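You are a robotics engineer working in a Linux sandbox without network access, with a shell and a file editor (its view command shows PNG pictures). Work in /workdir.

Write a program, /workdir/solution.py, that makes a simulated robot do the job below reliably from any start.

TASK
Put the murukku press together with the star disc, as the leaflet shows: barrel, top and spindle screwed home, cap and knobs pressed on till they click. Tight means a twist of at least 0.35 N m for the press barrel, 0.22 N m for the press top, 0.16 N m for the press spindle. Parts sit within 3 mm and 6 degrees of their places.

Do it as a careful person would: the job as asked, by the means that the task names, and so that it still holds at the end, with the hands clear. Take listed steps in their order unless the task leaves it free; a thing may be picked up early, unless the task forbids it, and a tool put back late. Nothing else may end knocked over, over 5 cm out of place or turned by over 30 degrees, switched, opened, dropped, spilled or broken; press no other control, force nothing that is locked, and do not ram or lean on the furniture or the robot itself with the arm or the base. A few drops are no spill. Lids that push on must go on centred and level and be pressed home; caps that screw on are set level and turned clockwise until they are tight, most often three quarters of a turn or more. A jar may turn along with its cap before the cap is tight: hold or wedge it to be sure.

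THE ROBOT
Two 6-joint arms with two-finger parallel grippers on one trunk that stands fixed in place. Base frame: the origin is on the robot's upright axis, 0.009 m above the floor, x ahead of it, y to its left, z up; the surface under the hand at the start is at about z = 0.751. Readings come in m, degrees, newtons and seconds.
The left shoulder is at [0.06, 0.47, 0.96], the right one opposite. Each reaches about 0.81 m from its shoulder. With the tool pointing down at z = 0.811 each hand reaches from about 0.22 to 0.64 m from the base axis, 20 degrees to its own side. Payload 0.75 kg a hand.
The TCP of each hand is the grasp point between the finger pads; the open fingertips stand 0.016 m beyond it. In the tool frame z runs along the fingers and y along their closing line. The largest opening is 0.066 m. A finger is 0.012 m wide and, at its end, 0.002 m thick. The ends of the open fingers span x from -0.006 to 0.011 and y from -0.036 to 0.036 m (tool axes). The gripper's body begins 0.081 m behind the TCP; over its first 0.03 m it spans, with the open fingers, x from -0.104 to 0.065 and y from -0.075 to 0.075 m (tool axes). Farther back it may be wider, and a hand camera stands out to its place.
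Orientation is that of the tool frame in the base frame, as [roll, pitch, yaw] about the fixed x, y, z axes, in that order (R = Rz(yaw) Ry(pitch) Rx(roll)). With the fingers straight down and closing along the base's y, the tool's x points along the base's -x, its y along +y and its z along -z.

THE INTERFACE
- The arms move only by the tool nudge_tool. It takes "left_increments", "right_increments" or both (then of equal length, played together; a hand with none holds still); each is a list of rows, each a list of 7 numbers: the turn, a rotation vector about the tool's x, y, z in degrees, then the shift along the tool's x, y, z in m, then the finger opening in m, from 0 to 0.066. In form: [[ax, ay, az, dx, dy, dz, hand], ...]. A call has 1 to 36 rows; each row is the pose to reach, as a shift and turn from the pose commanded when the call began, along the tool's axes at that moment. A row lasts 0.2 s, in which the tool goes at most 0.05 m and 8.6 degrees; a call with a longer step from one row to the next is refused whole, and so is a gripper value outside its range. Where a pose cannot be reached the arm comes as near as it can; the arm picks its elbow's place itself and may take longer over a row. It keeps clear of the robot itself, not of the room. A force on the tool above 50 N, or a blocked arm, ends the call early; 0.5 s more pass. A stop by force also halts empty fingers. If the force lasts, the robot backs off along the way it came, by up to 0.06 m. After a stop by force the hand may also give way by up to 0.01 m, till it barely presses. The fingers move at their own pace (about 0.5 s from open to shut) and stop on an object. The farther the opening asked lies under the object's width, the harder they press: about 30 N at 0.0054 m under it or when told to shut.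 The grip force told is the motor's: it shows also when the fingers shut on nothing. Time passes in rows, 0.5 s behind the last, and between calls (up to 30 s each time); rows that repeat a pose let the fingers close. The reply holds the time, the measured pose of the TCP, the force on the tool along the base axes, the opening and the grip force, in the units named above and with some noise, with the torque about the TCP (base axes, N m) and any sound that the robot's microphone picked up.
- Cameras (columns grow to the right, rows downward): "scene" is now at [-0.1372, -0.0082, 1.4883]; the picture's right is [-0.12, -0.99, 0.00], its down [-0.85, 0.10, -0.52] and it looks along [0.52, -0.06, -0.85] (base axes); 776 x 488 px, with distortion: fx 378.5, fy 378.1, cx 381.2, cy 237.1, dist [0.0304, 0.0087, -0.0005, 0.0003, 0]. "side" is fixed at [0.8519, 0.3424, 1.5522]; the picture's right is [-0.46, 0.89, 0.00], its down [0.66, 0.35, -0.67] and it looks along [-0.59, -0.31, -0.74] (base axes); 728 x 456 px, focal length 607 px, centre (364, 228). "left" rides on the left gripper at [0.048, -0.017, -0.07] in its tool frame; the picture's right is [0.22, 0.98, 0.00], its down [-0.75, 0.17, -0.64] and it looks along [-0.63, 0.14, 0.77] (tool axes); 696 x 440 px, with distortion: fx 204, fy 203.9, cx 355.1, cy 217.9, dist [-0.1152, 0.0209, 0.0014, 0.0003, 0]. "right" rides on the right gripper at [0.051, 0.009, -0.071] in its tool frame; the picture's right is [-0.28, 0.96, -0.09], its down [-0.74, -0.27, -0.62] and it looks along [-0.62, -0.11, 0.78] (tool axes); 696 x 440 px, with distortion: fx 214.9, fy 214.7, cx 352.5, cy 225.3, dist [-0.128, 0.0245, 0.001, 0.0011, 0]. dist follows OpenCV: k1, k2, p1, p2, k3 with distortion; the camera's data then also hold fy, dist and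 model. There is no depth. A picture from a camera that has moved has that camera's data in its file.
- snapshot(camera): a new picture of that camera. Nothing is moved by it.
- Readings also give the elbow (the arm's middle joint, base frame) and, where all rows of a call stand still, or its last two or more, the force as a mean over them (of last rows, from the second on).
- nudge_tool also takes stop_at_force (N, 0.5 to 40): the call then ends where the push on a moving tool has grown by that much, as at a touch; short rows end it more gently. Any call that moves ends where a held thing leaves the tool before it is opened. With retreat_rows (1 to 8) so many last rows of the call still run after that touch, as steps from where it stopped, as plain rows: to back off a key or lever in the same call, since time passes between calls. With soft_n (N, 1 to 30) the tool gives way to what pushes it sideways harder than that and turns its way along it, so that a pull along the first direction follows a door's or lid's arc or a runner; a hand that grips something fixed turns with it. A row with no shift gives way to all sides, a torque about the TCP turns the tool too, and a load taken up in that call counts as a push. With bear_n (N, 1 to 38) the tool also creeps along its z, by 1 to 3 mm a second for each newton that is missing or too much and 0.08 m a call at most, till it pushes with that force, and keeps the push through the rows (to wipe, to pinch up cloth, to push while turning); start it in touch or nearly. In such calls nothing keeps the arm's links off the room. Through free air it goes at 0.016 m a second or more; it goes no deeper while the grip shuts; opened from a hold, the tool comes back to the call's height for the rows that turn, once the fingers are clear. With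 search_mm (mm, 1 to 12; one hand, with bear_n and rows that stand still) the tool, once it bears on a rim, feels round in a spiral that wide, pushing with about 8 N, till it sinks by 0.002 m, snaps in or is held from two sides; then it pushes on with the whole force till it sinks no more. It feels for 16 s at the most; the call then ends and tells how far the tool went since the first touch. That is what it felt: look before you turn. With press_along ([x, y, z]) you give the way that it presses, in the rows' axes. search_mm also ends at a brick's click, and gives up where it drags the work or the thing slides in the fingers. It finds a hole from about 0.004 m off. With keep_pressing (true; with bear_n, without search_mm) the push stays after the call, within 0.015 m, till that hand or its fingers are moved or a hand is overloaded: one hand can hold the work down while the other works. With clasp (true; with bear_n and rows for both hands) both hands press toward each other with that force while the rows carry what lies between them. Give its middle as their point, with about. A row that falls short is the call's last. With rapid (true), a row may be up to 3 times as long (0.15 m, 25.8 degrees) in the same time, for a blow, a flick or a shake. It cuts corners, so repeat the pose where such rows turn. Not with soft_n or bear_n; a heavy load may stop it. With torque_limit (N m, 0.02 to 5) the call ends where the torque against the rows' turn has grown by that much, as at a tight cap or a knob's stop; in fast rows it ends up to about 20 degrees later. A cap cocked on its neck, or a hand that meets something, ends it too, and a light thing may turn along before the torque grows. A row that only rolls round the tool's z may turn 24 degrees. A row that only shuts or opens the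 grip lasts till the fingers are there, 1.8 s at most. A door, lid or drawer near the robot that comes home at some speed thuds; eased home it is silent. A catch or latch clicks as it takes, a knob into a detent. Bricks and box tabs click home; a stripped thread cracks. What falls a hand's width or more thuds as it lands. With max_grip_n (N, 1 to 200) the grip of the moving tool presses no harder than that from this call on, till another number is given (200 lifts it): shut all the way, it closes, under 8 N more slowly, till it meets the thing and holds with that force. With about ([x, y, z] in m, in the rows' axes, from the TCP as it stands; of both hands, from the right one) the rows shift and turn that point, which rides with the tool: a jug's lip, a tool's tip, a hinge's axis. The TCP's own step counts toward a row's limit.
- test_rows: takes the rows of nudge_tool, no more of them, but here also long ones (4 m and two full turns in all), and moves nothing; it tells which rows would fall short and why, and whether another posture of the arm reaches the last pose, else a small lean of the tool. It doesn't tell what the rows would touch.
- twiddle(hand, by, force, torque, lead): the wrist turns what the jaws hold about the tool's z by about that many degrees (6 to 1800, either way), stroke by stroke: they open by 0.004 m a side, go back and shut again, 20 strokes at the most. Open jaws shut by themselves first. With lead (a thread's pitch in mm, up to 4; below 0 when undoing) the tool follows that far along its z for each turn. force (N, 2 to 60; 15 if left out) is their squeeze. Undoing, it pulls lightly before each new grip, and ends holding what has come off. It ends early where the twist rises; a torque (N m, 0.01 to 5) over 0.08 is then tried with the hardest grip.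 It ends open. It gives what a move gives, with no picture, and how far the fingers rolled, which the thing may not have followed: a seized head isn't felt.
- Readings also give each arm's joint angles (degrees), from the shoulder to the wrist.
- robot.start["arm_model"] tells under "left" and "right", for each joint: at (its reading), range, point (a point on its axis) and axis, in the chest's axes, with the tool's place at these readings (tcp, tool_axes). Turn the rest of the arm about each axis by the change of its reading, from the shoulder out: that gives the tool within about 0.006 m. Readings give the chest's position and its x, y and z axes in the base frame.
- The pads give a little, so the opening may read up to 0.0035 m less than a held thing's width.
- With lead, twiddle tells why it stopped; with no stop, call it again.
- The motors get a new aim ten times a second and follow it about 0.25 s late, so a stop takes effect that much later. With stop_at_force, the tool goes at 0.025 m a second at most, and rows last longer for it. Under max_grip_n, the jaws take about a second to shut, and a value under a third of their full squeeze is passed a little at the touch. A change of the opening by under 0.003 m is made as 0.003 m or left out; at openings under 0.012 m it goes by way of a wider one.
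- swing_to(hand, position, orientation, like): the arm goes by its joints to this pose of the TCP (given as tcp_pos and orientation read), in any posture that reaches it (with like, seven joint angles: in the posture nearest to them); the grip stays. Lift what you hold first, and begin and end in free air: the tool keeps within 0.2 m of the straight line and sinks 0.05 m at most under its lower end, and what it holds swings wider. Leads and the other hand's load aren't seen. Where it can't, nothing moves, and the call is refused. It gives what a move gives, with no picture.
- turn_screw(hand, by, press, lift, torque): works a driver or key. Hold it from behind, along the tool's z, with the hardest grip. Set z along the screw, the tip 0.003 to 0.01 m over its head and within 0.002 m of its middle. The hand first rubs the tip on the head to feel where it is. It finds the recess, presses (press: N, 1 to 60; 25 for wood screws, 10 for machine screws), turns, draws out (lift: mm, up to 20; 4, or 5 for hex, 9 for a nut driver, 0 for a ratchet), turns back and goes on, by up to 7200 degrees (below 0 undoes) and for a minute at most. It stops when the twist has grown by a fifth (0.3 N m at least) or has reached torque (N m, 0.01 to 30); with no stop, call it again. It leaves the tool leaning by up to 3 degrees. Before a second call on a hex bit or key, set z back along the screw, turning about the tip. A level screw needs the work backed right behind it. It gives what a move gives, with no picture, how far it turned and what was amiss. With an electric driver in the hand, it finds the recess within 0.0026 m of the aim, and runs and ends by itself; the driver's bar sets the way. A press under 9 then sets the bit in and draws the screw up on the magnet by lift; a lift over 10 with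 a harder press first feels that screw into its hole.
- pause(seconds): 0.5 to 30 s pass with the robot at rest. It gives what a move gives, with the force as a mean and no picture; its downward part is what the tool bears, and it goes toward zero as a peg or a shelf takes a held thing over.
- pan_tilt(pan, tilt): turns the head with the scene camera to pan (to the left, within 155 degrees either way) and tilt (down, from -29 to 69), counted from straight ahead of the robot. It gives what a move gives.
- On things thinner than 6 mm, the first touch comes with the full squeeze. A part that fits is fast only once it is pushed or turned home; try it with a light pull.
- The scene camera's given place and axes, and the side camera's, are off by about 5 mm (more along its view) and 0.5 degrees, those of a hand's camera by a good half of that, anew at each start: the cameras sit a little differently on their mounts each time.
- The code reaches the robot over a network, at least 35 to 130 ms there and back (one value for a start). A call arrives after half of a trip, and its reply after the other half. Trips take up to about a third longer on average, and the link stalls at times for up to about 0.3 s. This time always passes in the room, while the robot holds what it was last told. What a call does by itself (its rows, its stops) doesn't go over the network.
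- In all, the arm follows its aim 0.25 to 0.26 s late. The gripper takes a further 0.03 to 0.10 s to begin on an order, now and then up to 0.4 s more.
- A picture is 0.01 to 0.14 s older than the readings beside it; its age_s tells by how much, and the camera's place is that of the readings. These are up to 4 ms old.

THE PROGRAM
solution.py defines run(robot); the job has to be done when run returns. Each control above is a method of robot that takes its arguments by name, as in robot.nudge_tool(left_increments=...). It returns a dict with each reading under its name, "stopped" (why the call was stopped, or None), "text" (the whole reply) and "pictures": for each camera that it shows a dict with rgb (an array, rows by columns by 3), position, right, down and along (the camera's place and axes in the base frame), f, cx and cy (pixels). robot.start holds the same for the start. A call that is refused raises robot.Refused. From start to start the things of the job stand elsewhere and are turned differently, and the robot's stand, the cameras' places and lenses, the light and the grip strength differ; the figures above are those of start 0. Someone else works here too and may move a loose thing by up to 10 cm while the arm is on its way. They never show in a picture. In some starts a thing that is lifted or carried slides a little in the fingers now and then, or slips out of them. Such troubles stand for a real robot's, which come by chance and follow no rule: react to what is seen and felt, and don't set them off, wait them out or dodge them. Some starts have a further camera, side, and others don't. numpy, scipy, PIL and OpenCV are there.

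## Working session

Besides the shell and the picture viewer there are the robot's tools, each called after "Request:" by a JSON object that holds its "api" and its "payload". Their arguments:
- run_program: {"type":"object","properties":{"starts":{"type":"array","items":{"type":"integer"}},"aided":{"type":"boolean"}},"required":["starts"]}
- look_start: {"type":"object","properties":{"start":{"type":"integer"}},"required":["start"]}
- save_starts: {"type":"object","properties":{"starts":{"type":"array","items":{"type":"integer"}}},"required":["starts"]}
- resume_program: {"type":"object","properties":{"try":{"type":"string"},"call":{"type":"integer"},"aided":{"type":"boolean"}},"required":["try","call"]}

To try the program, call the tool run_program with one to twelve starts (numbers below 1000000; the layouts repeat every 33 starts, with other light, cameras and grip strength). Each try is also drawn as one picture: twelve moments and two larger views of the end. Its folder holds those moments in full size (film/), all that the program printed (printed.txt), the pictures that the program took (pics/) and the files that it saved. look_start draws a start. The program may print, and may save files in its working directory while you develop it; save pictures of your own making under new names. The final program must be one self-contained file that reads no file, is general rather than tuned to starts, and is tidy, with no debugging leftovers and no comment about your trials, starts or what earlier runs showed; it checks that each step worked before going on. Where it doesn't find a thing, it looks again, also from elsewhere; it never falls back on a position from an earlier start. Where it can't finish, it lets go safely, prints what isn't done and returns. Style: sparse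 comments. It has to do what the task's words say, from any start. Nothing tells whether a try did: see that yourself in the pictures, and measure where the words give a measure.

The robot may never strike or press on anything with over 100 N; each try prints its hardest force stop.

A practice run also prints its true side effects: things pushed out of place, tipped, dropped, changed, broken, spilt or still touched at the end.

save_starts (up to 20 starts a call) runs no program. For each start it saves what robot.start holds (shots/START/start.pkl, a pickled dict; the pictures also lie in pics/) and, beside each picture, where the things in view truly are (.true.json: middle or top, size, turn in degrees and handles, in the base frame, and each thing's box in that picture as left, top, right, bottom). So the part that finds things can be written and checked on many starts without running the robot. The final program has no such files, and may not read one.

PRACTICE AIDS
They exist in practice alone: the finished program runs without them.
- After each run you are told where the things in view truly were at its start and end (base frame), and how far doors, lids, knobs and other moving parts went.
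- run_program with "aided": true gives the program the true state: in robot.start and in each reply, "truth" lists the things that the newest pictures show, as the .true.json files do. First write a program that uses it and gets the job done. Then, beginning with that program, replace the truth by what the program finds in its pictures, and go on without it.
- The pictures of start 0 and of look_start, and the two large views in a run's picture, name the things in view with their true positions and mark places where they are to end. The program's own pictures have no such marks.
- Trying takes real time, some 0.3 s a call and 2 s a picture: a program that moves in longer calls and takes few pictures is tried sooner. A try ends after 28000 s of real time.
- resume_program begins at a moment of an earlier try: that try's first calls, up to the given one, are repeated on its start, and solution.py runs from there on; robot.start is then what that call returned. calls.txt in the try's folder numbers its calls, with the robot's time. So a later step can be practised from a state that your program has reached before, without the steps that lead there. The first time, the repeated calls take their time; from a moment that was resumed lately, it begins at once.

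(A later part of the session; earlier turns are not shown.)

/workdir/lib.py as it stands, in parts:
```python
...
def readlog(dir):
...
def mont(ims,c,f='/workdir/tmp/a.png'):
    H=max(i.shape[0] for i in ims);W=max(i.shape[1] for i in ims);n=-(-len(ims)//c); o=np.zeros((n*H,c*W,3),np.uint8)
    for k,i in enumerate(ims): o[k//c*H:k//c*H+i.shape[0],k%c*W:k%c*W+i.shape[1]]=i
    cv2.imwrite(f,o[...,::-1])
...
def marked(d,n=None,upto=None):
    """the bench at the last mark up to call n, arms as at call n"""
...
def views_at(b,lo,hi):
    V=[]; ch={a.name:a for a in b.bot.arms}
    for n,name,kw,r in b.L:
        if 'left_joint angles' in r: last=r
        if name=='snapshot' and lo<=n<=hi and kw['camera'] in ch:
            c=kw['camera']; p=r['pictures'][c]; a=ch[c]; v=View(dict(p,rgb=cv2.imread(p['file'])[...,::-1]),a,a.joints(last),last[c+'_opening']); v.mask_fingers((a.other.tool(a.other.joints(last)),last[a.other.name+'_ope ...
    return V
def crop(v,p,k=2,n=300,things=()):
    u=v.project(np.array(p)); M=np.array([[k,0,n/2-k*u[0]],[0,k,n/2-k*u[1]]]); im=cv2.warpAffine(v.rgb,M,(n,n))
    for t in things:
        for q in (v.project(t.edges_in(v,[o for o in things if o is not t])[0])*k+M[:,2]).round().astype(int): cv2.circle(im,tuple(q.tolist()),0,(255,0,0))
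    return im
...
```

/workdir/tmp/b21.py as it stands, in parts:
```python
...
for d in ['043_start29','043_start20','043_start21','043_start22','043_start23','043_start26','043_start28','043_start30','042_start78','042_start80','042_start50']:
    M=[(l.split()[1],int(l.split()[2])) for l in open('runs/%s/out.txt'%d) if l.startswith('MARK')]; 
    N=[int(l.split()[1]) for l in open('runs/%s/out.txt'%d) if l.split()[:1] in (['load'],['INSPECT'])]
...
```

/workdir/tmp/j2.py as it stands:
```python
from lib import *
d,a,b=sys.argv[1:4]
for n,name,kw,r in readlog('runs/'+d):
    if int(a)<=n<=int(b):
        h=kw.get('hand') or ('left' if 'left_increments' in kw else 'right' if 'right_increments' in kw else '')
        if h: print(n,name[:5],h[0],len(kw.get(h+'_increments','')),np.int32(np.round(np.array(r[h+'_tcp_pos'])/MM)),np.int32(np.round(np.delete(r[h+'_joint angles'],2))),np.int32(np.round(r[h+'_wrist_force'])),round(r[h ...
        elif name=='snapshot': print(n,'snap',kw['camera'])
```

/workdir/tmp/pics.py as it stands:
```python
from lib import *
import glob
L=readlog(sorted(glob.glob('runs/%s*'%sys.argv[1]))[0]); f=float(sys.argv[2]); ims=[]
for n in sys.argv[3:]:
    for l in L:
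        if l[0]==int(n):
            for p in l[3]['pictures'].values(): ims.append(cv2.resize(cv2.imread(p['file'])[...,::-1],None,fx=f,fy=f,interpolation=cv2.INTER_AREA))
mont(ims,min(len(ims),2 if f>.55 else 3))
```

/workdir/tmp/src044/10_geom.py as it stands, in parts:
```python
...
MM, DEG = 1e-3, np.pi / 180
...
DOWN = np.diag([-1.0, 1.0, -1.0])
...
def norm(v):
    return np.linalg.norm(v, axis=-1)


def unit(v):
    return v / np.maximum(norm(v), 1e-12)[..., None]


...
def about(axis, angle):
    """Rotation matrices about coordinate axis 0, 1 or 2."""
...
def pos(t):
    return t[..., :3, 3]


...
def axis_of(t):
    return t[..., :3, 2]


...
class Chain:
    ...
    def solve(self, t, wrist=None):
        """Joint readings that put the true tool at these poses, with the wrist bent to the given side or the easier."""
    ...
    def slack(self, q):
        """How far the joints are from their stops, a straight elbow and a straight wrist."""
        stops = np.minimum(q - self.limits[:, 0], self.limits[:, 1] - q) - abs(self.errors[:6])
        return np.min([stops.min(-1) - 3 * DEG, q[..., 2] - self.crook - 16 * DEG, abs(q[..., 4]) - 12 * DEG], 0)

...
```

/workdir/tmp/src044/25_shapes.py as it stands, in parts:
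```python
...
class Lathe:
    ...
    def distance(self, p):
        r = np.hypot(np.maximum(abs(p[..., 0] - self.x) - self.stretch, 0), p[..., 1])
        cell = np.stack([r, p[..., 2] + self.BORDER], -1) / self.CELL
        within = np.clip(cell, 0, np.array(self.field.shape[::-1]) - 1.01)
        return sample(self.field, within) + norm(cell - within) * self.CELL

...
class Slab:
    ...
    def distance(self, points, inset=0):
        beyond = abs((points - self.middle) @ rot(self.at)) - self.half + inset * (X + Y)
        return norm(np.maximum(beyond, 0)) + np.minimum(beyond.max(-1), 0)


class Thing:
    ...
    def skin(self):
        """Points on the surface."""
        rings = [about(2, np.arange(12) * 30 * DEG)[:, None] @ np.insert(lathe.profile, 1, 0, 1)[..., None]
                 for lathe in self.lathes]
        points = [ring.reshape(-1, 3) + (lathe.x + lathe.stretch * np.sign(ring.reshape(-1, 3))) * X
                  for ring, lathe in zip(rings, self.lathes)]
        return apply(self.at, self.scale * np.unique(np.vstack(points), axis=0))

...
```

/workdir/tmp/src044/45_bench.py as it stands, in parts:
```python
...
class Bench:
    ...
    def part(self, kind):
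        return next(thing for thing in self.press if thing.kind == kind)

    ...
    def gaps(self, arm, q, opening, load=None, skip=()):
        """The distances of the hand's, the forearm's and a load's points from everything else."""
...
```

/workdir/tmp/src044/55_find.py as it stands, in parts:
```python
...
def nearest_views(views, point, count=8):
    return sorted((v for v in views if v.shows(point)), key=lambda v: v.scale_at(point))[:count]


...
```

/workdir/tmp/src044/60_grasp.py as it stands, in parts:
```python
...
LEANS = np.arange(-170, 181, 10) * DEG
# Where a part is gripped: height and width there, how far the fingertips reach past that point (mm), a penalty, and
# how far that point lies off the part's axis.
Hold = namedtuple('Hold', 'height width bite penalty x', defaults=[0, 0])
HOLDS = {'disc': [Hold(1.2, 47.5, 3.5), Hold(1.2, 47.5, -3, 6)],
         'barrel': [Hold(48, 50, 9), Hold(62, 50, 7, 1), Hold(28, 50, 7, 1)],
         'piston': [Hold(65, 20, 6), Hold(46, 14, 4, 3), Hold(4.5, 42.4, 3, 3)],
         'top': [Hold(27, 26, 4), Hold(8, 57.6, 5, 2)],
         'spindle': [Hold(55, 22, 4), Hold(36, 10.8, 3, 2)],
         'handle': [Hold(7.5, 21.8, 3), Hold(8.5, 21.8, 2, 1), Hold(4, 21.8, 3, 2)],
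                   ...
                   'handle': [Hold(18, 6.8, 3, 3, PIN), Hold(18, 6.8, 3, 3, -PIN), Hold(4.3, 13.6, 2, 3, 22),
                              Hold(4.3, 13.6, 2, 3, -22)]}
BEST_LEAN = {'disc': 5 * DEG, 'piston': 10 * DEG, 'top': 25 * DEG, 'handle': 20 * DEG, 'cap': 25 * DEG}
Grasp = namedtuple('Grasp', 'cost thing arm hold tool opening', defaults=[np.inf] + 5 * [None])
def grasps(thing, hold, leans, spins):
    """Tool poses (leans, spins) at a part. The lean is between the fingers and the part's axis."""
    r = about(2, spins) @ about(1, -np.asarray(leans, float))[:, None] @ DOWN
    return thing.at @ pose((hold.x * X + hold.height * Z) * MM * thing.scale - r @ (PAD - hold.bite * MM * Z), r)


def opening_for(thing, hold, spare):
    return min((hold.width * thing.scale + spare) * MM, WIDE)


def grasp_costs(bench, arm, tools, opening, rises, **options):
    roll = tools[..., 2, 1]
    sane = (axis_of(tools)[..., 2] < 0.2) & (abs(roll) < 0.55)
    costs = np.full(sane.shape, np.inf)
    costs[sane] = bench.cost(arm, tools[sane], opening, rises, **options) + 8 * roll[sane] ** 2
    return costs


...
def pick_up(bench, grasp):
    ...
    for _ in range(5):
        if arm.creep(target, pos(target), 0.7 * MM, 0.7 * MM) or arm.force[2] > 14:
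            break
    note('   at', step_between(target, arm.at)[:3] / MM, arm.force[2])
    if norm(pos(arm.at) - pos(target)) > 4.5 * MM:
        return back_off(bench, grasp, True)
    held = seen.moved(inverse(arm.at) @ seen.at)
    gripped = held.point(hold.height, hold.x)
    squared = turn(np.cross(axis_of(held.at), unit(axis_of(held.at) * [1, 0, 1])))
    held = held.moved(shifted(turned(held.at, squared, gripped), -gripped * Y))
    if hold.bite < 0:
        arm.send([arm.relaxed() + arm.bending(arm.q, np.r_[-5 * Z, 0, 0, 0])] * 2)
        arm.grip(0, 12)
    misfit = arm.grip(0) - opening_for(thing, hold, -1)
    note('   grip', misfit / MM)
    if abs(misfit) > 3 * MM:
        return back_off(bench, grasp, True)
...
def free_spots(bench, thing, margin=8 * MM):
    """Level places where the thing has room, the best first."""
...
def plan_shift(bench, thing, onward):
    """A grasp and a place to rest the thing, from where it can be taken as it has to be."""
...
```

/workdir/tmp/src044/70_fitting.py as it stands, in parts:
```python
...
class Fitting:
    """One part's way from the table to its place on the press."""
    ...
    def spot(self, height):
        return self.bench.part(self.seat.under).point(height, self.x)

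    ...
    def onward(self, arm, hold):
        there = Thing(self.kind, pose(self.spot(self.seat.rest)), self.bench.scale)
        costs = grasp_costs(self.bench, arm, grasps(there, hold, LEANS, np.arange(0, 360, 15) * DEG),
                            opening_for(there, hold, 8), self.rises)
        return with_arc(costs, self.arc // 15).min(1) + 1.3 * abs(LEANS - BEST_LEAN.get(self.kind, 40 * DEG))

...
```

Request:
{"api": "run_program", "payload": {"starts": [57,60,62,64,32,58]}}

```text
start 57: the program ran to its end; ended at 1800 s after 1056 calls; force stops 0; side effects: none; picture: runs/044_start57/film.png
truly, at the start (base frame, m): press stand middle [0.421, -0.015, 0.797], turned -104.0 degrees; star disc middle [0.412, 0.197, 0.774], turned -80.0 degrees; press piston middle [0.504, 0.217, 0.802], turned -105.0 degrees; cross handle middle [0.505, -0.24, 0.769], turned 73.0 degrees; press barrel middle [0.556, 0.355, 0.784], turned 146.0 degrees; press top middle [0.503, 0.126, 0.781], turned 147.0 degrees; press spindle middle [0.418, -0.364, 0.773], turned -75.0 degrees; spindle cap middle [0.34, 0.196, 0.763], turned 8.0 degrees; wooden knob middle [0.286, -0.382, 0.769], turned -109.0 degrees; wooden knob middle [0.463, -0.144, 0.777], turned -150.0 degrees; ribbon disc middle [0.396, 0.124, 0.774], turned -101.0 degrees; spindle board middle [0.378, -0.236, 0.777], turned -100.0 degrees; disc board middle [0.461, 0.189, 0.765], turned -101.0 degrees; pinhole disc middle [0.425, 0.274, 0.774], turned -101.0 degrees; murukku leaflet middle [0.636, 0.056, 0.889], turned -101.0 degrees
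truly, at the end (base frame, m): press stand middle [0.42, -0.017, 0.797], turned -108.0 degrees; star disc middle [0.421, -0.017, 0.825], turned -170.0 degrees; press piston middle [0.419, -0.017, 0.865], turned -177.0 degrees; cross handle middle [0.419, -0.016, 0.98], turned -180.0 degrees; press barrel middle [0.42, -0.017, 0.866], turned 51.0 degrees; press top middle [0.42, -0.017, 0.91], turned 85.0 degrees; press spindle middle [0.42, -0.017, 0.945], turned 0.0 degrees; spindle cap middle [0.42, -0.017, 0.987], turned -80.0 degrees; wooden knob middle [0.475, -0.016, 0.993], turned -115.0 degrees; wooden knob middle [0.463, -0.144, 0.777], turned -150.0 degrees; bottle cap middle [0.479, -0.536, 0.775], turned -13.0 degrees; pinhole disc middle [0.425, 0.274, 0.774], turned -101.0 degrees; press plate middle [0.57, 0.64, 0.79], turned to -0.0 degrees (shut 0.0, open 112.0); spindle board middle [0.378, -0.236, 0.777], turned -100.0 degrees; press lever middle [0.602, 0.654, 0.824], turned to -0.0 degrees (shut 0.0, open 140.0); puri press middle [0.569, 0.641, 0.791], turned -70.0 degrees
truly, parts that move: press plate turns from 0 (shut) to 112 (open) degrees: -0 at the start, -0 to -0 on the way, -0 at the end; press lever turns from 0 (shut) to 140 (open) degrees: -0 at the start, -0 to -0 on the way, -0 at the end
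knob: no hand can take hold of it
knob: no hand can take hold of it
knob: it is not to be seen
knob: it is not to be seen
knob: it is not to be seen
knob: it is not to be seen
knob: it is not to be seen

start 60: the program ran to its end; ended at 1748 s after 1101 calls; force stops 0; side effects: none; picture: runs/044_start60/film.png
truly, at the start (base frame, m): press stand middle [0.488, -0.003, 0.805], turned -122.0 degrees; star disc middle [0.493, 0.214, 0.785], turned 70.0 degrees; press piston middle [0.572, 0.179, 0.812], turned -90.0 degrees; cross handle middle [0.494, -0.374, 0.787], turned -87.0 degrees; press barrel middle [0.572, 0.265, 0.802], turned 69.0 degrees; press top middle [0.524, 0.379, 0.783], turned -139.0 degrees; press spindle middle [0.387, -0.237, 0.784], turned -103.0 degrees; spindle cap middle [0.417, -0.2, 0.78], turned 171.0 degrees; wooden knob middle [0.463, -0.168, 0.786], turned -81.0 degrees; wooden knob middle [0.493, -0.252, 0.786], turned 33.0 degrees; spindle board middle [0.443, -0.252, 0.786], turned -104.0 degrees; ribbon disc middle [0.473, 0.143, 0.785], turned -102.0 degrees; pinhole disc middle [0.502, 0.283, 0.785], turned -102.0 degrees; disc board middle [0.533, 0.203, 0.775], turned -102.0 degrees
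truly, at the end (base frame, m): press stand middle [0.489, -0.015, 0.805], turned -143.0 degrees; star disc middle [0.489, -0.016, 0.834], turned -29.0 degrees; press piston middle [0.489, -0.015, 0.873], turned -60.0 degrees; cross handle middle [0.49, -0.015, 0.987], turned -153.0 degrees; press barrel middle [0.489, -0.015, 0.874], turned -65.0 degrees; press top middle [0.489, -0.015, 0.917], turned -59.0 degrees; press spindle middle [0.489, -0.015, 0.952], turned -34.0 degrees; spindle cap middle [0.489, -0.015, 0.994], turned 106.0 degrees; wooden knob middle [0.441, -0.04, 0.999], turned 172.0 degrees; wooden knob middle [0.539, 0.01, 0.999], turned -93.0 degrees; bottle cap middle [0.527, -0.527, 0.784], turned 20.0 degrees; pinhole disc middle [0.502, 0.283, 0.785], turned -102.0 degrees; spindle board middle [0.444, -0.252, 0.786], turned -105.0 degrees
truly, parts that move: press lever turns from 0 (shut) to 140 (open) degrees: -0 at the start, -0 to -0 on the way, -0 at the end; press plate turns from 0 (shut) to 112 (open) degrees: -0 at the start, -0 to -0 on the way, -0 at the end

start 62: the program ran to its end; ended at 1933 s after 1097 calls; force stops 0; side effects: none; picture: runs/044_start62/film.png
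truly, at the start (base frame, m): press stand middle [0.307, -0.061, 0.79], turned -80.0 degrees; star disc middle [0.272, 0.138, 0.773], turned -99.0 degrees; press piston middle [0.358, 0.178, 0.797], turned -98.0 degrees; cross handle middle [0.368, -0.276, 0.773], turned 39.0 degrees; press barrel middle [0.358, 0.334, 0.779], turned 109.0 degrees; press top middle [0.349, 0.071, 0.777], turned -12.0 degrees; press spindle middle [0.26, -0.485, 0.763], turned -59.0 degrees; spindle cap middle [0.254, -0.331, 0.767], turned -47.0 degrees; wooden knob middle [0.268, -0.176, 0.767], turned 131.0 degrees; wooden knob middle [0.349, -0.196, 0.772], turned -145.0 degrees; ribbon disc middle [0.268, 0.062, 0.773], turned -92.0 degrees; disc board middle [0.323, 0.139, 0.763], turned -92.0 degrees; murukku leaflet middle [0.517, 0.036, 0.887], turned -92.0 degrees; pinhole disc middle [0.273, 0.22, 0.773], turned -92.0 degrees; spindle board middle [0.319, -0.294, 0.772], turned -93.0 degrees; flowered water bottle middle [0.724, -0.058, 0.891], turned -92.0 degrees
truly, at the end (base frame, m): press stand middle [0.31, -0.056, 0.79], turned -126.0 degrees; star disc middle [0.31, -0.057, 0.816], turned -33.0 degrees; press piston middle [0.31, -0.055, 0.851], turned 152.0 degrees; cross handle middle [0.31, -0.056, 0.955], turned 148.0 degrees; press barrel middle [0.31, -0.056, 0.852], turned -59.0 degrees; press top middle [0.31, -0.056, 0.892], turned 97.0 degrees; press spindle middle [0.31, -0.056, 0.924], turned 149.0 degrees; spindle cap middle [0.31, -0.056, 0.961], turned -82.0 degrees; wooden knob middle [0.267, -0.03, 0.966], turned -135.0 degrees; wooden knob middle [0.352, -0.082, 0.966], turned -126.0 degrees; press lever middle [0.394, 0.619, 0.821],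 turned to -0.0 degrees (shut 0.0, open 140.0); press plate middle [0.36, 0.612, 0.787], turned to -0.0 degrees (shut 0.0, open 112.0); puri press middle [0.359, 0.613, 0.788], turned -80.0 degrees; bottle cap middle [0.459, -0.564, 0.772], turned 15.0 degrees; spindle board middle [0.318, -0.295, 0.772], turned -93.0 degrees; pinhole disc middle [0.273, 0.22, 0.773], turned -92.0 degrees
truly, parts that move: press lever turns from 0 (shut) to 140 (open) degrees: -0 at the start, -0 to -0 on the way, -0 at the end; press plate turns from 0 (shut) to 112 (open) degrees: -0 at the start, -0 to -0 on the way, -0 at the end
knob: it does not go in

start 64: the program ran to its end; ended at 1762 s after 969 calls; force stops 1, the hardest at 50 N; side effects: none; picture: runs/044_start64/film.png
truly, at the start (base frame, m): press stand middle [0.379, -0.102, 0.795], turned -85.0 degrees; star disc middle [0.318, 0.122, 0.777], turned -76.0 degrees; press piston middle [0.407, 0.112, 0.802], turned -67.0 degrees; cross handle middle [0.484, -0.346, 0.77], turned -84.0 degrees; press barrel middle [0.41, 0.223, 0.791], turned 69.0 degrees; press top middle [0.437, 0.043, 0.782], turned -11.0 degrees; press spindle middle [0.253, -0.058, 0.768], turned -85.0 degrees; spindle cap middle [0.257, -0.367, 0.764], turned 53.0 degrees; wooden knob middle [0.442, -0.272, 0.777], turned -65.0 degrees; wooden knob middle [0.237, -0.418, 0.77], turned -98.0 degrees; ribbon disc middle [0.32, 0.052, 0.778], turned -93.0 degrees; disc board middle [0.376, 0.122, 0.767], turned -93.0 degrees; pinhole disc middle [0.327, 0.198, 0.777], turned -93.0 degrees; murukku leaflet middle [0.568, 0.015, 0.891], turned -93.0 degrees; spindle board middle [0.365, -0.304, 0.777],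 turned -99.0 degrees
truly, at the end (base frame, m): press stand middle [0.379, -0.101, 0.795], turned -134.0 degrees; star disc middle [0.379, -0.102, 0.821], turned 156.0 degrees; press piston middle [0.379, -0.102, 0.857], turned -54.0 degrees; cross handle middle [0.379, -0.101, 0.963], turned 7.0 degrees; press barrel middle [0.379, -0.101, 0.859], turned -26.0 degrees; press top middle [0.379, -0.101, 0.899], turned -36.0 degrees; press spindle middle [0.379, -0.101, 0.931], turned -55.0 degrees; spindle cap middle [0.379, -0.101, 0.97], turned -66.0 degrees; wooden knob middle [0.429, -0.095, 0.975], turned -119.0 degrees; wooden knob middle [0.328, -0.107, 0.975], turned -178.0 degrees; press lever middle [0.456, 0.568, 0.826], turned to -0.0 degrees (shut 0.0, open 140.0); press plate middle [0.432, 0.594, 0.792], turned to -0.0 degrees (shut 0.0, open 112.0); puri press middle [0.433, 0.595, 0.793], turned -139.0 degrees; spindle board middle [0.365, -0.304, 0.777], turned -99.0 degrees; bottle cap middle [0.503, -0.603, 0.777], turned -1.0 degrees; pinhole disc middle [0.327, 0.198, 0.777], turned -93.0 degrees
truly, parts that move: press lever turns from 0 (shut) to 140 (open) degrees: -0 at the start, -0 to -0 on the way, -0 at the end; press plate turns from 0 (shut) to 112 (open) degrees: -0 at the start, -0 to -0 on the way, -0 at the end

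start 32: the program ran to its end; ended at 1991 s after 1231 calls; force stops 0; side effects: none; picture: runs/044_start32/film.png
truly, at the start (base frame, m): press stand middle [0.362, -0.032, 0.804], turned -80.0 degrees; star disc middle [0.329, 0.191, 0.783], turned -113.0 degrees; press piston middle [0.434, 0.182, 0.81], turned 13.0 degrees; cross handle middle [0.354, -0.358, 0.785], turned -61.0 degrees; press barrel middle [0.436, 0.352, 0.792], turned -26.0 degrees; press top middle [0.395, 0.115, 0.789], turned -57.0 degrees; press spindle middle [0.484, -0.183, 0.777], turned -34.0 degrees; spindle cap middle [0.261, -0.388, 0.771], turned 111.0 degrees; wooden knob middle [0.337, -0.165, 0.784], turned 62.0 degrees; wooden knob middle [0.255, -0.151, 0.776], turned 98.0 degrees; pinhole disc middle [0.343, 0.267, 0.783], turned -97.0 degrees; disc board middle [0.38, 0.188, 0.773], turned -97.0 degrees; ribbon disc middle [0.325, 0.12, 0.783], turned -97.0 degrees; murukku leaflet middle [0.583, 0.079, 0.897], turned -93.0 degrees; spindle board middle [0.364, -0.246, 0.784], turned -101.0 degrees
truly, at the end (base frame, m): press stand middle [0.424, -0.008, 0.804], turned -65.0 degrees; star disc middle [0.424, -0.007, 0.832], turned 129.0 degrees; press piston middle [0.425, -0.007, 0.871], turned 52.0 degrees; cross handle middle [0.424, -0.008, 0.985], turned -164.0 degrees; press barrel middle [0.424, -0.008, 0.872], turned -167.0 degrees; press top middle [0.424, -0.008, 0.915], turned -64.0 degrees; press spindle middle [0.424, -0.008, 0.95], turned 136.0 degrees; spindle cap middle [0.424, -0.008, 0.991], turned 30.0 degrees; wooden knob middle [0.477, 0.007, 0.997], turned -82.0 degrees; wooden knob middle [0.371, -0.023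, 0.997], turned -166.0 degrees; press lever middle [0.47, 0.668, 0.832], turned to -0.0 degrees (shut 0.0, open 140.0); press plate middle [0.441, 0.648, 0.798], turned to -0.0 degrees (shut 0.0, open 112.0); bottle cap middle [0.498, -0.53, 0.783], turned -45.0 degrees; puri press middle [0.44, 0.649, 0.798], turned -57.0 degrees; pinhole disc middle [0.343, 0.267, 0.783], turned -97.0 degrees; spindle board middle [0.364, -0.247, 0.784], turned -101.0 degrees
truly, parts that move: press lever turns from 0 (shut) to 140 (open) degrees: -0 at the start, -0 to -0 on the way, -0 at the end; press plate turns from 0 (shut) to 112 (open) degrees: -0 at the start, -0 to -0 on the way, -0 at the end
barrel: the press is not where it was

start 58: the program ran to its end; ended at 1713 s after 993 calls; force stops 0; side effects: none; picture: runs/044_start58/film.png
truly, at the start (base frame, m): press stand middle [0.384, -0.03, 0.804], turned -78.0 degrees; star disc middle [0.329, 0.185, 0.783], turned 91.0 degrees; press piston middle [0.432, 0.198, 0.81], turned 20.0 degrees; cross handle middle [0.395, -0.393, 0.777], turned 149.0 degrees; press barrel middle [0.342, 0.377, 0.793], turned 134.0 degrees; press top middle [0.436, 0.108, 0.789], turned -89.0 degrees; press spindle middle [0.51, -0.272, 0.781], turned 9.0 degrees; spindle cap middle [0.539, -0.172, 0.771], turned -110.0 degrees; wooden knob middle [0.337, -0.302, 0.785], turned -178.0 degrees; wooden knob middle [0.539, -0.219, 0.777], turned 0.0 degrees; ribbon disc middle [0.337, 0.108, 0.783], turned -85.0 degrees; spindle board middle [0.416, -0.233, 0.785], turned -85.0 degrees; disc board middle [0.378, 0.195, 0.773], turned -85.0 degrees; pinhole disc middle [0.322, 0.273, 0.783], turned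 -85.0 degrees; murukku leaflet middle [0.583, 0.115, 0.898], turned -85.0 degrees
truly, at the end (base frame, m): press stand middle [0.383, -0.033, 0.804], turned -119.0 degrees; star disc middle [0.384, -0.033, 0.832], turned -76.0 degrees; press piston middle [0.383, -0.032, 0.87], turned 55.0 degrees; cross handle middle [0.383, -0.032, 0.982], turned 19.0 degrees; press barrel middle [0.383, -0.033, 0.871], turned -31.0 degrees; press top middle [0.383, -0.033, 0.914], turned 63.0 degrees; press spindle middle [0.383, -0.033, 0.948], turned 81.0 degrees; spindle cap middle [0.383, -0.033, 0.989], turned -22.0 degrees; wooden knob middle [0.434, -0.015, 0.994], turned -102.0 degrees; wooden knob middle [0.332, -0.05, 0.994], turned -166.0 degrees; press lever middle [0.406, 0.647, 0.833], turned to -0.0 degrees (shut 0.0, open 140.0); press plate middle [0.378, 0.669, 0.799], turned to -0.0 degrees (shut 0.0, open 112.0); puri press middle [0.379, 0.67, 0.799], turned -131.0 degrees; pinhole disc middle [0.322, 0.273, 0.783], turned -85.0 degrees; bottle cap middle [0.59, -0.504, 0.783], turned -12.0 degrees; spindle board middle [0.416, -0.233, 0.785], turned -85.0 degrees
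truly, parts that move: press lever turns from 0 (shut) to 140 (open) degrees: -0 at the start, -0 to -0 on the way, -0 at the end; press plate turns from 0 (shut) to 112 (open) degrees: -0 at the start, -0 to -0 on the way, -0 at the end
```

```bash
cd /workdir; grep "TIGHT\|FOUND\|TROUBLE\|STOPPED\|route\|entry" runs/044_start*/out.txt | cut -c10-110 | sed 's/\/out.txt//; s/  */ /g' | awk -F: '{if($1!=l){printf "\n%s:", $1; l=$1}; $1=""; printf "%s;", $0}'; echo; ./show 044_start32 'watch\|down\|settled\|twist\|push' | sed -n '14,52p'
```

```text
start32: FOUND True 121;  entry 3 [0.] 0.805;  TIGHT 0.628; TROUBLE 327 the press is not where it was; FOUND False 441; FOUND False 543;  entry 8 [0.] 0.438;  TIGHT 0.573;  entry 7 [0.] 0.274;  TIGHT 0.331;
start57: FOUND True 121;  entry 2 [50.] 0.579;  TIGHT 0.563;  entry 9 [0.] 0.565;  TIGHT 0.492; STOPPED 497 None;  entry 7 [0.] 0.197;  TIGHT 0.348; TROUBLE 920 no hand can take hold of it; FOUND True 1026; TROUBLE 1026 no hand can take hold of it; TROUBLE 1032 it is not to be seen; TROUBLE 1038 it is not to be seen; TROUBLE 1044 it is not to be seen; TROUBLE 1050 it is not to be seen; TROUBLE 1056 it is not to be seen;
start58: FOUND True 121;  entry 2 [0.] 0.979;  TIGHT 0.682;  entry 2 [0.] 0.932;  TIGHT 0.632;  entry 10 [0.] 0.386;  TIGHT 0.41; STOPPED 678 None;
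start60: FOUND True 121;  entry 7 [0.] 0.904;  TIGHT 0.691;  entry 6 [0.] 0.376;  TIGHT 0.412;  entry 6 [0.] 0.182;  TIGHT 0.393;
start62: FOUND True 121;  entry 2 [50.] 0.697;  TIGHT 0.593;  entry 5 [0.] 0.403;  TIGHT 0.491;  entry 4 [0.] 0.23;  TIGHT 0.267; TROUBLE 1011 it does not go in;
start64: FOUND True 121;  entry 4 [0.] 0.713;  TIGHT 0.544;  entry 4 [0.] 0.406;  TIGHT 0.472;  entry 4 [0.] 0.229;  TIGHT 0.256;
 load 142 [-0.6 0.4 30.4] 0.177
 press 0.46 0.46 1 [0.2 0.3] [0.5 0.6]
 likeliest 0 0.669 0.669 0.687 [-0.2 0. -0. ]
 load 145 [ 0.4 -0.2 10.3] 0.2
 press 0.445 0.445 1 [ 0.1 -0.2] [0.7 0.4]
 likeliest 0 0.65 0.65 0.671 [-0.1 0.1 0.1]
 load 158 [ 0.9 1.1 12.1] 0.072
 press 0.517 0.517 1 [-0.5 0. ] [0.3 0.8]
 likeliest 0 0.705 0.705 0.526 [-0.3 0.1 -0.2]
 INSPECT 167 0.333 -0.148 0 0.705
MARK disc 172 clock 258 real 365 cpu 39 mem 328
==== barrel
 grasp 6.26 left (62 50 7) 90 False
 likeliest 0 0.532 0.532 0.464 [ 0.2 -0.3 0.2]
 likeliest 0 0.547 0.547 0.446 [-0. 0. 0.]
 at [ 0.2 0.2 -0. ] 1.7
 grip -0.999
 press 0.474 0.474 1 [ 0.3 -0.3] [1. 0.5]
 likeliest 0 0.409 0.409 0.139 [-0.1 -0.2 0.7]
 load 195 [-0.5 -0. 19.2] 0.603
 press 0.474 0.474 1 [0.1 0.2] [0.7 0.2]
 likeliest 0 0.437 0.437 0.438 [ 0.2 -0.3 0. ]
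 load 198 [-0.2 -0.4 4.5] 1.41
 press 0.494 0.494 1 [ 0.1 -0.1] [0.7 0.2]
 likeliest 0 0.458 0.458 0.459 [ 0.1 0.1 -0.2]
 load 204 [ 0.6 -0.8 0.4] 0.389
 press 0.461 0.461 1 [-0.1 -0. ] [0.8 0.3]
 likeliest 0 0.457 0.457 0.456 [ 0. -0.1 -0.1]
 load 207 [-0.3 0.5 2.8] 0.628
 press 0.467 0.467 1 [0.2 0. ] [0.8 0.2]
 likeliest 0 0.48 0.48 0.477 [0.2 0. 0.1]
 load 214 [ 0.1 -0.3 0.1] 0.978
 press 0.449 0.449 1 [-0.1 0.1] [0.9 0.3]
 likeliest 0 0.438 0.438 0.442 [-0.6 -0.1 0.3]
 load 217 [1.1 0.9 4.4] 0.0902
 press 0.465 0.465 1 [ 0.1 -0.1] [1. 0.2]
 likeliest 0 0.484 0.484 0.463 [ 0.3 0.1 -0.4]
 load 228 [ 0. -1.4 0.1] 0.442
 press 0.459 0.459 1 [-0.1 0.1] [0.9 0.1]
```

```bash
cd /workdir; cat > tmp/b22.py <<'EOF'
from lib import *
m=[int(l.split()[2]) for l in open('runs/044_start57/out.txt') if l.startswith('MARK knob')][0]
b=marked('044_start57',m); t=[t for t in b.loose if t.kind=='knob'][0]; print(t.middle,t.tilt/DEG,axis_of(t.at),b.level,pos(b.card),[(x.kind,x.middle) for x in b.solids if norm(x.middle-t.middle)<.15],[(x.middle,x.distance(t.middle)) for x in b.boards])
f=Fitting(b,'knob'); print(f.spot(0),b.part('handle').middle)
s=lambda c:''.join('x' if np.isinf(v) else str(min(int(v),9)) for v in c)
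for hold in HOLDS['knob']:
  for a in b.bot.arms:
    print(s(f.onward(a,hold)), s(grasp_costs(b,a,grasps(t,hold,LEANS,np.arange(0,360,15)*DEG),opening_for(t,hold,9),(0,.012,.028,.045),thing=t).min(1)))
print(np.array(free_spots(b,t)))
EOF
./py tmp/b22.py
```

```text
[ 0.47 -0.15  0.78] 87.34386753143993 [ 0.47 -0.88  0.05] 0.7554255312713385 [0.54 0.07 0.76] [('stand', array([ 0.42, -0.02,  0.8 ])), ('disc', array([ 0.42, -0.02,  0.82])), ('holder', array([ 0.44, -0.17,  0.78])), ('knob', array([ 0.47, -0.15,  0.78]))] [(array([0.46, 0.19, 0.76]), np.float64(0.21407130741173244)), (array([ 0.38, -0.24,  0.76]), np.float64(0.012556579134740401))]
[ 0.37 -0.02  0.97] [ 0.42 -0.02  0.98]
xxxxxxx332222111xxx000000011xxxxxxxx xxxxxxxxxxxxxxxxxxxxxxxxxxxxxxxxxxxx
xxxxxxx3322221111x1000000011xxxxxxxx xxxxxxxxxxxxxxxxxxxxxxxxxxxxxxxxxxxx
xxxxxxx332222111xxx000000011xxxxxxxx xxxxxxxxxxxxxxxxxxxxxxxxxxxxxxxxxxxx
xxxxxxx3322221111x1000000011xxxxxxxx xxxxxxxxxxxxxxxxxxxxxxxxxxxxxxxxxxxx
[[ 0.48  0.11  0.76]
 [ 0.37 -0.16  0.76]
 [ 0.46  0.19  0.76]
 [ 0.38 -0.24  0.76]
 [ 0.31 -0.27  0.76]
 [ 0.51  0.26  0.76]
 [ 0.38 -0.31  0.76]
 [ 0.35 -0.38  0.76]
 [ 0.42  0.35  0.76]
 [ 0.28 -0.37  0.76]
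 [ 0.32 -0.07  0.76]
 [ 0.35  0.06  0.76]
 [ 0.39 -0.45  0.76]
 [ 0.49  0.34  0.76]]
```

```bash
cd /workdir; cat >> tmp/b22.py <<'EOF'
V=nearest_views(views_at(b,925,1026),t.middle,6); H=[x for x in b.loose if x.kind=='holder']
mont([crop(v,t.middle,3,330,[t]+H) for v in V],3)
a=b.bot.arms[1]
for hold in HOLDS['knob']+[Hold(5,17.5,3),Hold(12,20,3)]:
    tools=grasps(t,hold,LEANS,np.arange(0,360,15)*DEG); tools=tools[(axis_of(tools)[...,2]<.2)&(abs(tools[...,2,1])<.55)]; q=a.solve(tools); q=q[a.slack(q)>0]
    print('gap',hold,b.gaps(a,q,opening_for(t,hold,5),skip=[t]).min(1).max()/MM)
print(H[0].distance(t.skin()).min()/MM)
EOF
./py tmp/b22.py | tail -5
```

```text
gap Hold(height=20.5, width=22.8, bite=5, penalty=0, x=0) -1.820815671614961
gap Hold(height=20.5, width=22.8, bite=2.5, penalty=1, x=0) -1.0252341049361733
gap Hold(height=5, width=17.5, bite=3, penalty=0, x=0) 2.0422665648461455
gap Hold(height=12, width=20, bite=3, penalty=0, x=0) -2.705341245793753
3.994312223403204
```

View /workdir/tmp/a.png

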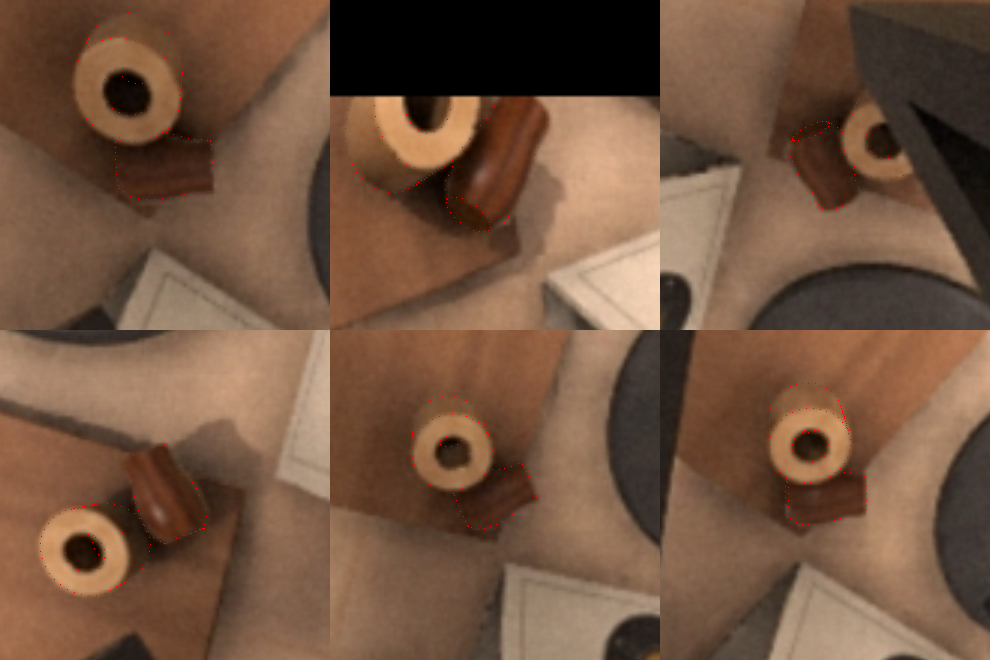

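```bash
cd /workdir; cat > tmp/e49.py <<'EOF'
from tmp.ed import *
sub('60', """# Where a part is gripped: height and width there, how far the fingertips reach past that point (mm), a penalty, and
# how far that point lies off the part's axis.
Hold = namedtuple('Hold', 'height width bite penalty x', defaults=[0, 0])
""", """# Where a part is gripped: height and width there, how far the fingertips reach past that point (mm), a penalty, how
# far that point lies off the part's axis, and whether the fingers close along that axis.
Hold = namedtuple('Hold', 'height width bite penalty x endwise', defaults=[0, 0, False])
""")
sub('60', """                              Hold(4.3, 13.6, 2, 3, -22)]}
""", """                              Hold(4.3, 13.6, 2, 3, -22)],
                   'cap': [Hold(5.9, 11.8, 2, 3, endwise=True)],
                   'knob': [Hold(15.4, 30.8, 3, 2, endwise=True), Hold(4, 17.3, 3, 3)]}
""")
sub('60', "r = about(2, spins) @ about(1, -np.asarray(leans, float))[:, None] @ DOWN", "r = about(2, spins) @ about(0, hold.endwise * 90 * DEG) @ about(1, -np.asarray(leans, float))[:, None] @ DOWN")
sub('60', "unit(axis_of(held.at) * [1, 0, 1])))", "unit(axis_of(held.at) * (Y if hold.endwise else X + Z))))")
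EOF
PYTHONPATH=. python tmp/e49.py; cat > tmp/b23.py <<'EOF'
from lib import *
m=[int(l.split()[2]) for l in open('runs/044_start57/out.txt') if l.startswith('MARK knob')][0]
b=marked('044_start57',m); t=[t for t in b.loose if t.kind=='knob'][0]; f=Fitting(b,'knob'); t0=time.time()
c,g,r=plan_shift(b,t,f.onward); print(c,g.cost,g.hold,axis_of(g.tool),r.middle,r.tilt/DEG,time.time()-t0)
EOF
./py tmp/b23.py; ./show 044_start32 'likel\|   press\|twist\|push' | sed -n '/==== barrel/,/FOUND/p' | cut -c1-100
```

```text
3.2283627481344204 2.7146207758252356 Hold(height=15.4, width=30.8, bite=3, penalty=2, x=0, endwise=True) [ 0.32  0.12 -0.94] [ 0.37 -0.16  0.78] 88.0 11.892981052398682
==== barrel
 grasp 6.26 left (62 50 7) 90 False
 at [ 0.2 0.2 -0. ] 1.7
 grip -0.999
 watch right 0.185 22 0 35 0.00298 1
 load 195 [-0.5 -0. 19.2] 0.603
 load 198 [-0.2 -0.4 4.5] 1.41
 settled True [0.2 0.3 2.8]
 down [0.2 0.2 0.2] -0.4
 down [ 0.5 -0.4 0.2] 2.7
 down [ 1. -0.8 0.4] 2.8
 load 204 [ 0.6 -0.8 0.4] 0.389
 load 207 [-0.3 0.5 2.8] 0.628
 settled True [-0.2 0.3 4.5]
 down [ 0.1 -0.3 1.9] -1.1
 down [-0.1 -0.3 0.2] 0.4
 down [ 0.1 -0.3 0. ] 1.8
 down [ 0.2 -0.3 -0.1] 1.4
 load 214 [ 0.1 -0.3 0.1] 0.978
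 load 217 [1.1 0.9 4.4] 0.0902
 settled True [ 1.1 -0.3 2.9]
 down [-0.1 -2.4 2.6] -12.9
 down [ 0.8 -1.4 1. ] -11.9
 down [ 0.3 -1.6 -0.1] -11.7
 down [ 0.4 -1.6 -0.1] -10.8
 down [ 0.5 -1.5 -0.2] -11.4
 load 228 [ 0. -1.4 0.1] 0.442
 load 231 [-0.2 -0.6 5.5] 0.0971
 settled True [-0.4 1. 4.1]
 down [-1.1 -0.8 3.1] -12.8
 down [-1.1 0.2 1.2] -12
 down [-0.5 0.2 -0.3] -13.5
 down [-0.4 0. -2.4] -12.8
 down [-1.2 0.5 -3.6] -11.1
 down [-0.9 0.4 -3.7] -8.8
 down [-0.8 0.4 -3.7] -10.1
 load 241 [-0.7 0.2 -4. ] 0.264
 INSPECT 247 0.954 6.05 0 0.474
 strokes right 330 0
 entry 3 [0.] 0.805
 stroke 263 6.05 6 43 [-0.3 0.1 -1.5] -0.115 51.3 stopped in row 8 (right hand):
 stroke 271 5.65 32 43 [-1.4 0.4 0. ] -0.0664 51 stopped in row 34 (right hand)
 stroke 282 4.01 13 43 [-0.7 0.9 -0.4] -0.0513 49.7 stopped in row 15 (right hand)
 stroke 291 3.54 43 43 [-0.7 0.3 0.1] 0.0209 50.5 False
 stroke 302 1.81 41 41 [-0.6 0.4 -0.8] 0.0607 50.5 False
 stroke 309 0.312 10 10 [ 5. -1.1 0.2] 0.274 49.7 False
 TIGHT 0.628
 watch left 0.155 22 30 15 0.00208 1
TROUBLE 327 the press is not where it was
barrel 0.183
stars (0.572 0.265)
FOUND False 441
```

```bash
cd /workdir; ./py tmp/j2.py 044_start32 307 328; ./py tmp/pics.py 044_start32 0.7 304 326 327
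```

```text
307 nudge r 2 [365 -29 869] [56 41 64 -2 74 71] [ 1 -1  4] 65  
308 nudge r 2 [366 -30 869] [56 41 64 -2 74 71] [0 0 6] 51  
309 nudge r 13 [368 -33 869] [ 56  41  65  -3  73 145] [  3   0 -11] 50  
310 nudge r 4 [368 -33 869] [ 56  41  65  -3  73 145] [ 8  9 13] 50  
311 nudge r 4 [368 -33 869] [ 56  41  65  -2  73 145] [11 11 19] 50  
312 nudge r 4 [368 -33 869] [ 56  41  65  -3  73 145] [ 7  5 15] 50  
313 nudge r 4 [368 -33 869] [ 56  41  65  -3  73 146] [ 8  6 14] 50  
314 nudge r 2 [368 -33 869] [ 56  41  65  -3  73 146] [ -8 -11  -9] 50  
315 nudge r 2 [369 -32 871] [ 56  41  64  -3  73 146] [-5 -8 -2] 66  
316 nudge r 36 [387 -37 898] [  54   39   63   -4   74 -114] [12 -4  8] 66  
317 nudge r 3 [388 -36 904] [  54   38   64   -4   74 -137] [13  2 14] 65  
318 nudge r 2 [388 -36 904] [  54   38   64   -4   74 -137] [14  1 11] 65  
319 nudge r 13 [381 -31 958] [  55   38   53   -3   85 -138] [-2 -3 -5] 66  
320 swing r 0 [388 -36 971] [  54   36   53   -4   85 -137] [ 3  6 -1] 66  
321 nudge l 2 [ 300  501 1080] [ -7 -22 108   0  94  -7] [0 1 0] 66  
322 nudge l 29 [388  95 915] [  32   22  107 -106  -50   33] [-3  2  2] 66  
323 nudge l 5 [398  35 911] [  38   28   97 -105  -45   38] [-7 20 10] 66  
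324 swing l 0 [399  34 912] [  38   28   97 -104  -45   38] [ 3 11 13] 66  
326 snap left
327 snap right
328 nudge l 2 [398  34 912] [  38   28   97 -104  -45   38] [ 4 10 12] 66  
```

View /workdir/tmp/a.png

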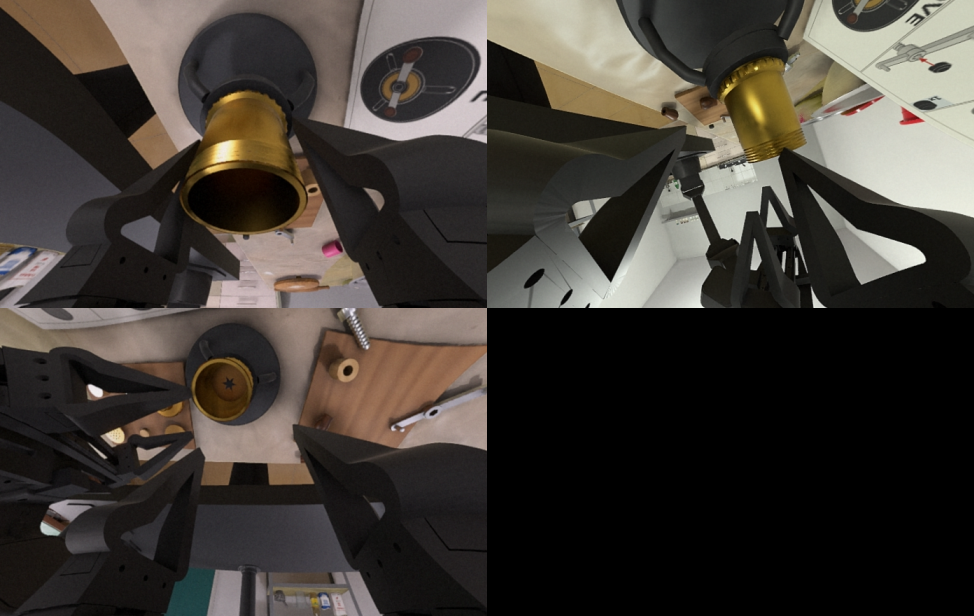

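```bash
cd /workdir; cat > tmp/b24.py <<'EOF'
from lib import *
L=readlog('runs/044_start32')
for n,name,kw,r in L:
    if n in (316,317):
        R=np.array(kw['right_increments']); print(n,(R[[0,1,2,len(R)//2,-2,-1] if len(R)>5 else slice(None)]*[1,1,1,1e3,1e3,1e3,1e3]).round(1)); print(r['text'][:900])
EOF
./py tmp/b24.py; for s in 57 58 64; do n=$(grep -m1 -B12 TIGHT runs/044_start$s/out.txt | grep stroke | tail -1 | awk '{print $2}'); ./py tmp/j2.py 044_start$s $n $((n+20)) | grep -B1 -A4 "nudge . 3[0-9]"; echo; done
```

```text
316 [[   0.1    1.1    0.5    4.8   -3.2  -17.6   65.7]
 [   1.5   -0.9   -7.1    0.6   -4.2    5.3   65.7]
 [   1.6   -0.8  -14.6    0.4   -3.5    5.3   65.7]
 [   1.8    1.3 -134.8    7.    -4.3    5.3   65.7]
 [   0.9    0.2  105.3    5.9   -6.8  -13.8   65.7]
 [   0.9    0.2   97.9    4.9   -6.   -13.8   65.7]]
clock: 506.6
left_tcp_pos: [0.2998, 0.5007, 1.0801]
left_orientation: [180.0, 0.0, -179.8]
left_wrist_force: [-0.7, -0.7, -1.2]
left_wrist_torque: [0.11, -0.08, -0.03]
left_opening: 0.0608
left_gripper_force: 0.0
left_joint angles: [-7.3, -22.0, 0.0, 108.3, 0.0, 93.8, -7.2]
left_elbow: [0.003, 0.4631, 1.26]
right_tcp_pos: [0.3871, -0.0373, 0.8982]
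right_orientation: [-177.7, -5.1, -11.3]
right_wrist_force: [11.5, -4.0, 7.7]
right_wrist_torque: [0.53, -0.28, -0.5]
right_opening: 0.0656
right_gripper_force: 0.1
right_joint angles: [54.3, 38.6, 0.0, 63.0, -3.9, 74.2, -113.6]
right_elbow: [0.1961, -0.2801, 1.1571]
right joints allow a turn about the tool's z of: [290.0, -60.0]
chest position: [0.0005, -0.0002, 0.96]
chest axes: [[1.0, 0.0, -0.0002], [0.0, 1.0, 0.0001], [0.0002, -0.0001, 1.0]]
head pan, tilt: [-0.1, 47.0]
317 [[ -0.    0.   -7.5   0.4   0.6   0.   65.7]
 [ -0.    0.  -15.    0.5   1.    0.   65.7]
 [ -0.   -0.  -22.5   0.6   1.4   0.1  65.7]]
clock: 507.8
left_tcp_pos: [0.2998, 0.5007, 1.0801]
left_orientation: [180.0, 0.0, -179.8]
left_wrist_force: [-0.2, -0.1, 0.0]
left_wrist_torque: [0.05, -0.08, 0.01]
left_opening: 0.0608
left_gripper_force: 0.0
left_joint angles: [-7.3, -22.0, 0.0, 108.3, 0.0, 93.8, -7.2]
left_elbow: [0.003, 0.4631, 1.26]
right_tcp_pos: [0.3878, -0.0364, 0.9038]
right_orientation: [-179.0, -6.2, 11.7]
right_wrist_force: [13.2, 2.5, 13.6]
right_wrist_torque: [0.52, -0.22, -0.4]
right_opening: 0.0653
right_gripper_force: 0.2
right_joint angles: [54.2, 37.7, 0.0, 63.5, -3.6, 73.6, -136.7]
right_elbow: [0.1951, -0.2831, 1.1611]
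right joints allow a turn about the tool's z of: [310.0, -30.0]
chest position: [0.0004, -0.0001, 0.96]
chest axes: [[1.0, 0.0, -0.0001], [0.0, 1.0, 0.0], [0.0001, 0.0, 1.0]]
head pan, tilt: [-0.1, 47.0]
284 nudge r 2 [420 -18 863] [ 52  54  41  -1  85 146] [7 9 1] 66  
285 nudge r 36 [417 -15 868] [  52   54   40   -1   86 -117] [12 16  0] 66  
286 nudge r 4 [417 -17 867] [  52   54   41   -1   86 -147] [12 16  0] 66  
287 nudge r 2 [417 -17 868] [  52   53   41   -1   85 -147] [13 17  0] 66  
288 nudge r 13 [369 -36 912] [  55   39   60   -1   81 -144] [ 9 14  0] 66  
289 swing r 0 [368 -38 910] [  55   39   60   -1   81 -144] [0 0 2] 66  

281 nudge r 2 [382 -33 869] [ 54  44  58  -1  78 151] [ 0 -1 -2] 65  
282 nudge r 36 [383 -31 874] [  54   45   56   -1   80 -110] [10 14  0] 65  
283 nudge r 5 [383 -32 875] [  54   44   57   -1   80 -148] [ 3  5 -4] 65  
284 nudge r 2 [383 -32 875] [  54   44   57   -1   80 -148] [ 5  8 -2] 65  
285 nudge r 12 [384 -32 939] [  54   43   48   -1   91 -148] [-1 -1 -6] 65  
286 swing r 0 [384 -32 942] [  54   42   48   -1   90 -148] [ 7 10 -1] 65  

314 nudge r 2 [ 376 -104  857] [ 50  32  82  -1  65 155] [-6 -6 -2] 62  
315 nudge r 36 [376 -98 861] [  50   33   81   -1   66 -110] [10 11 -2] 62  
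316 nudge r 3 [ 377 -101  861] [  50   32   81   -1   66 -133] [ 7 10 -3] 62  
317 nudge r 2 [ 377 -101  861] [  50   32   81   -1   66 -133] [ 7 10 -2] 62  
318 nudge r 12 [ 377 -101  921] [  50   29   76   -1   76 -133] [-1  0 -7] 62  
319 swing r 0 [ 377 -101  922] [  50   28   76   -1   76 -133] [ 0  0 -5] 62  
320 nudge l 2 [ 300  501 1079] [ -7 -22 108   0  94  -7] [-2 -1  1] 66  
321 nudge l 32 [343  62 954] [ 43  13 124 -56 -40 -94] [1 0 4] 66  
322 nudge l 8 [335 -39 834] [  54   40  107  -36  -44 -110] [-4  6  5] 66  
323 swing l 0 [336 -39 833] [  54   41  107  -36  -44 -110] [-5  6  4] 66  
325 snap left
326 snap right
```

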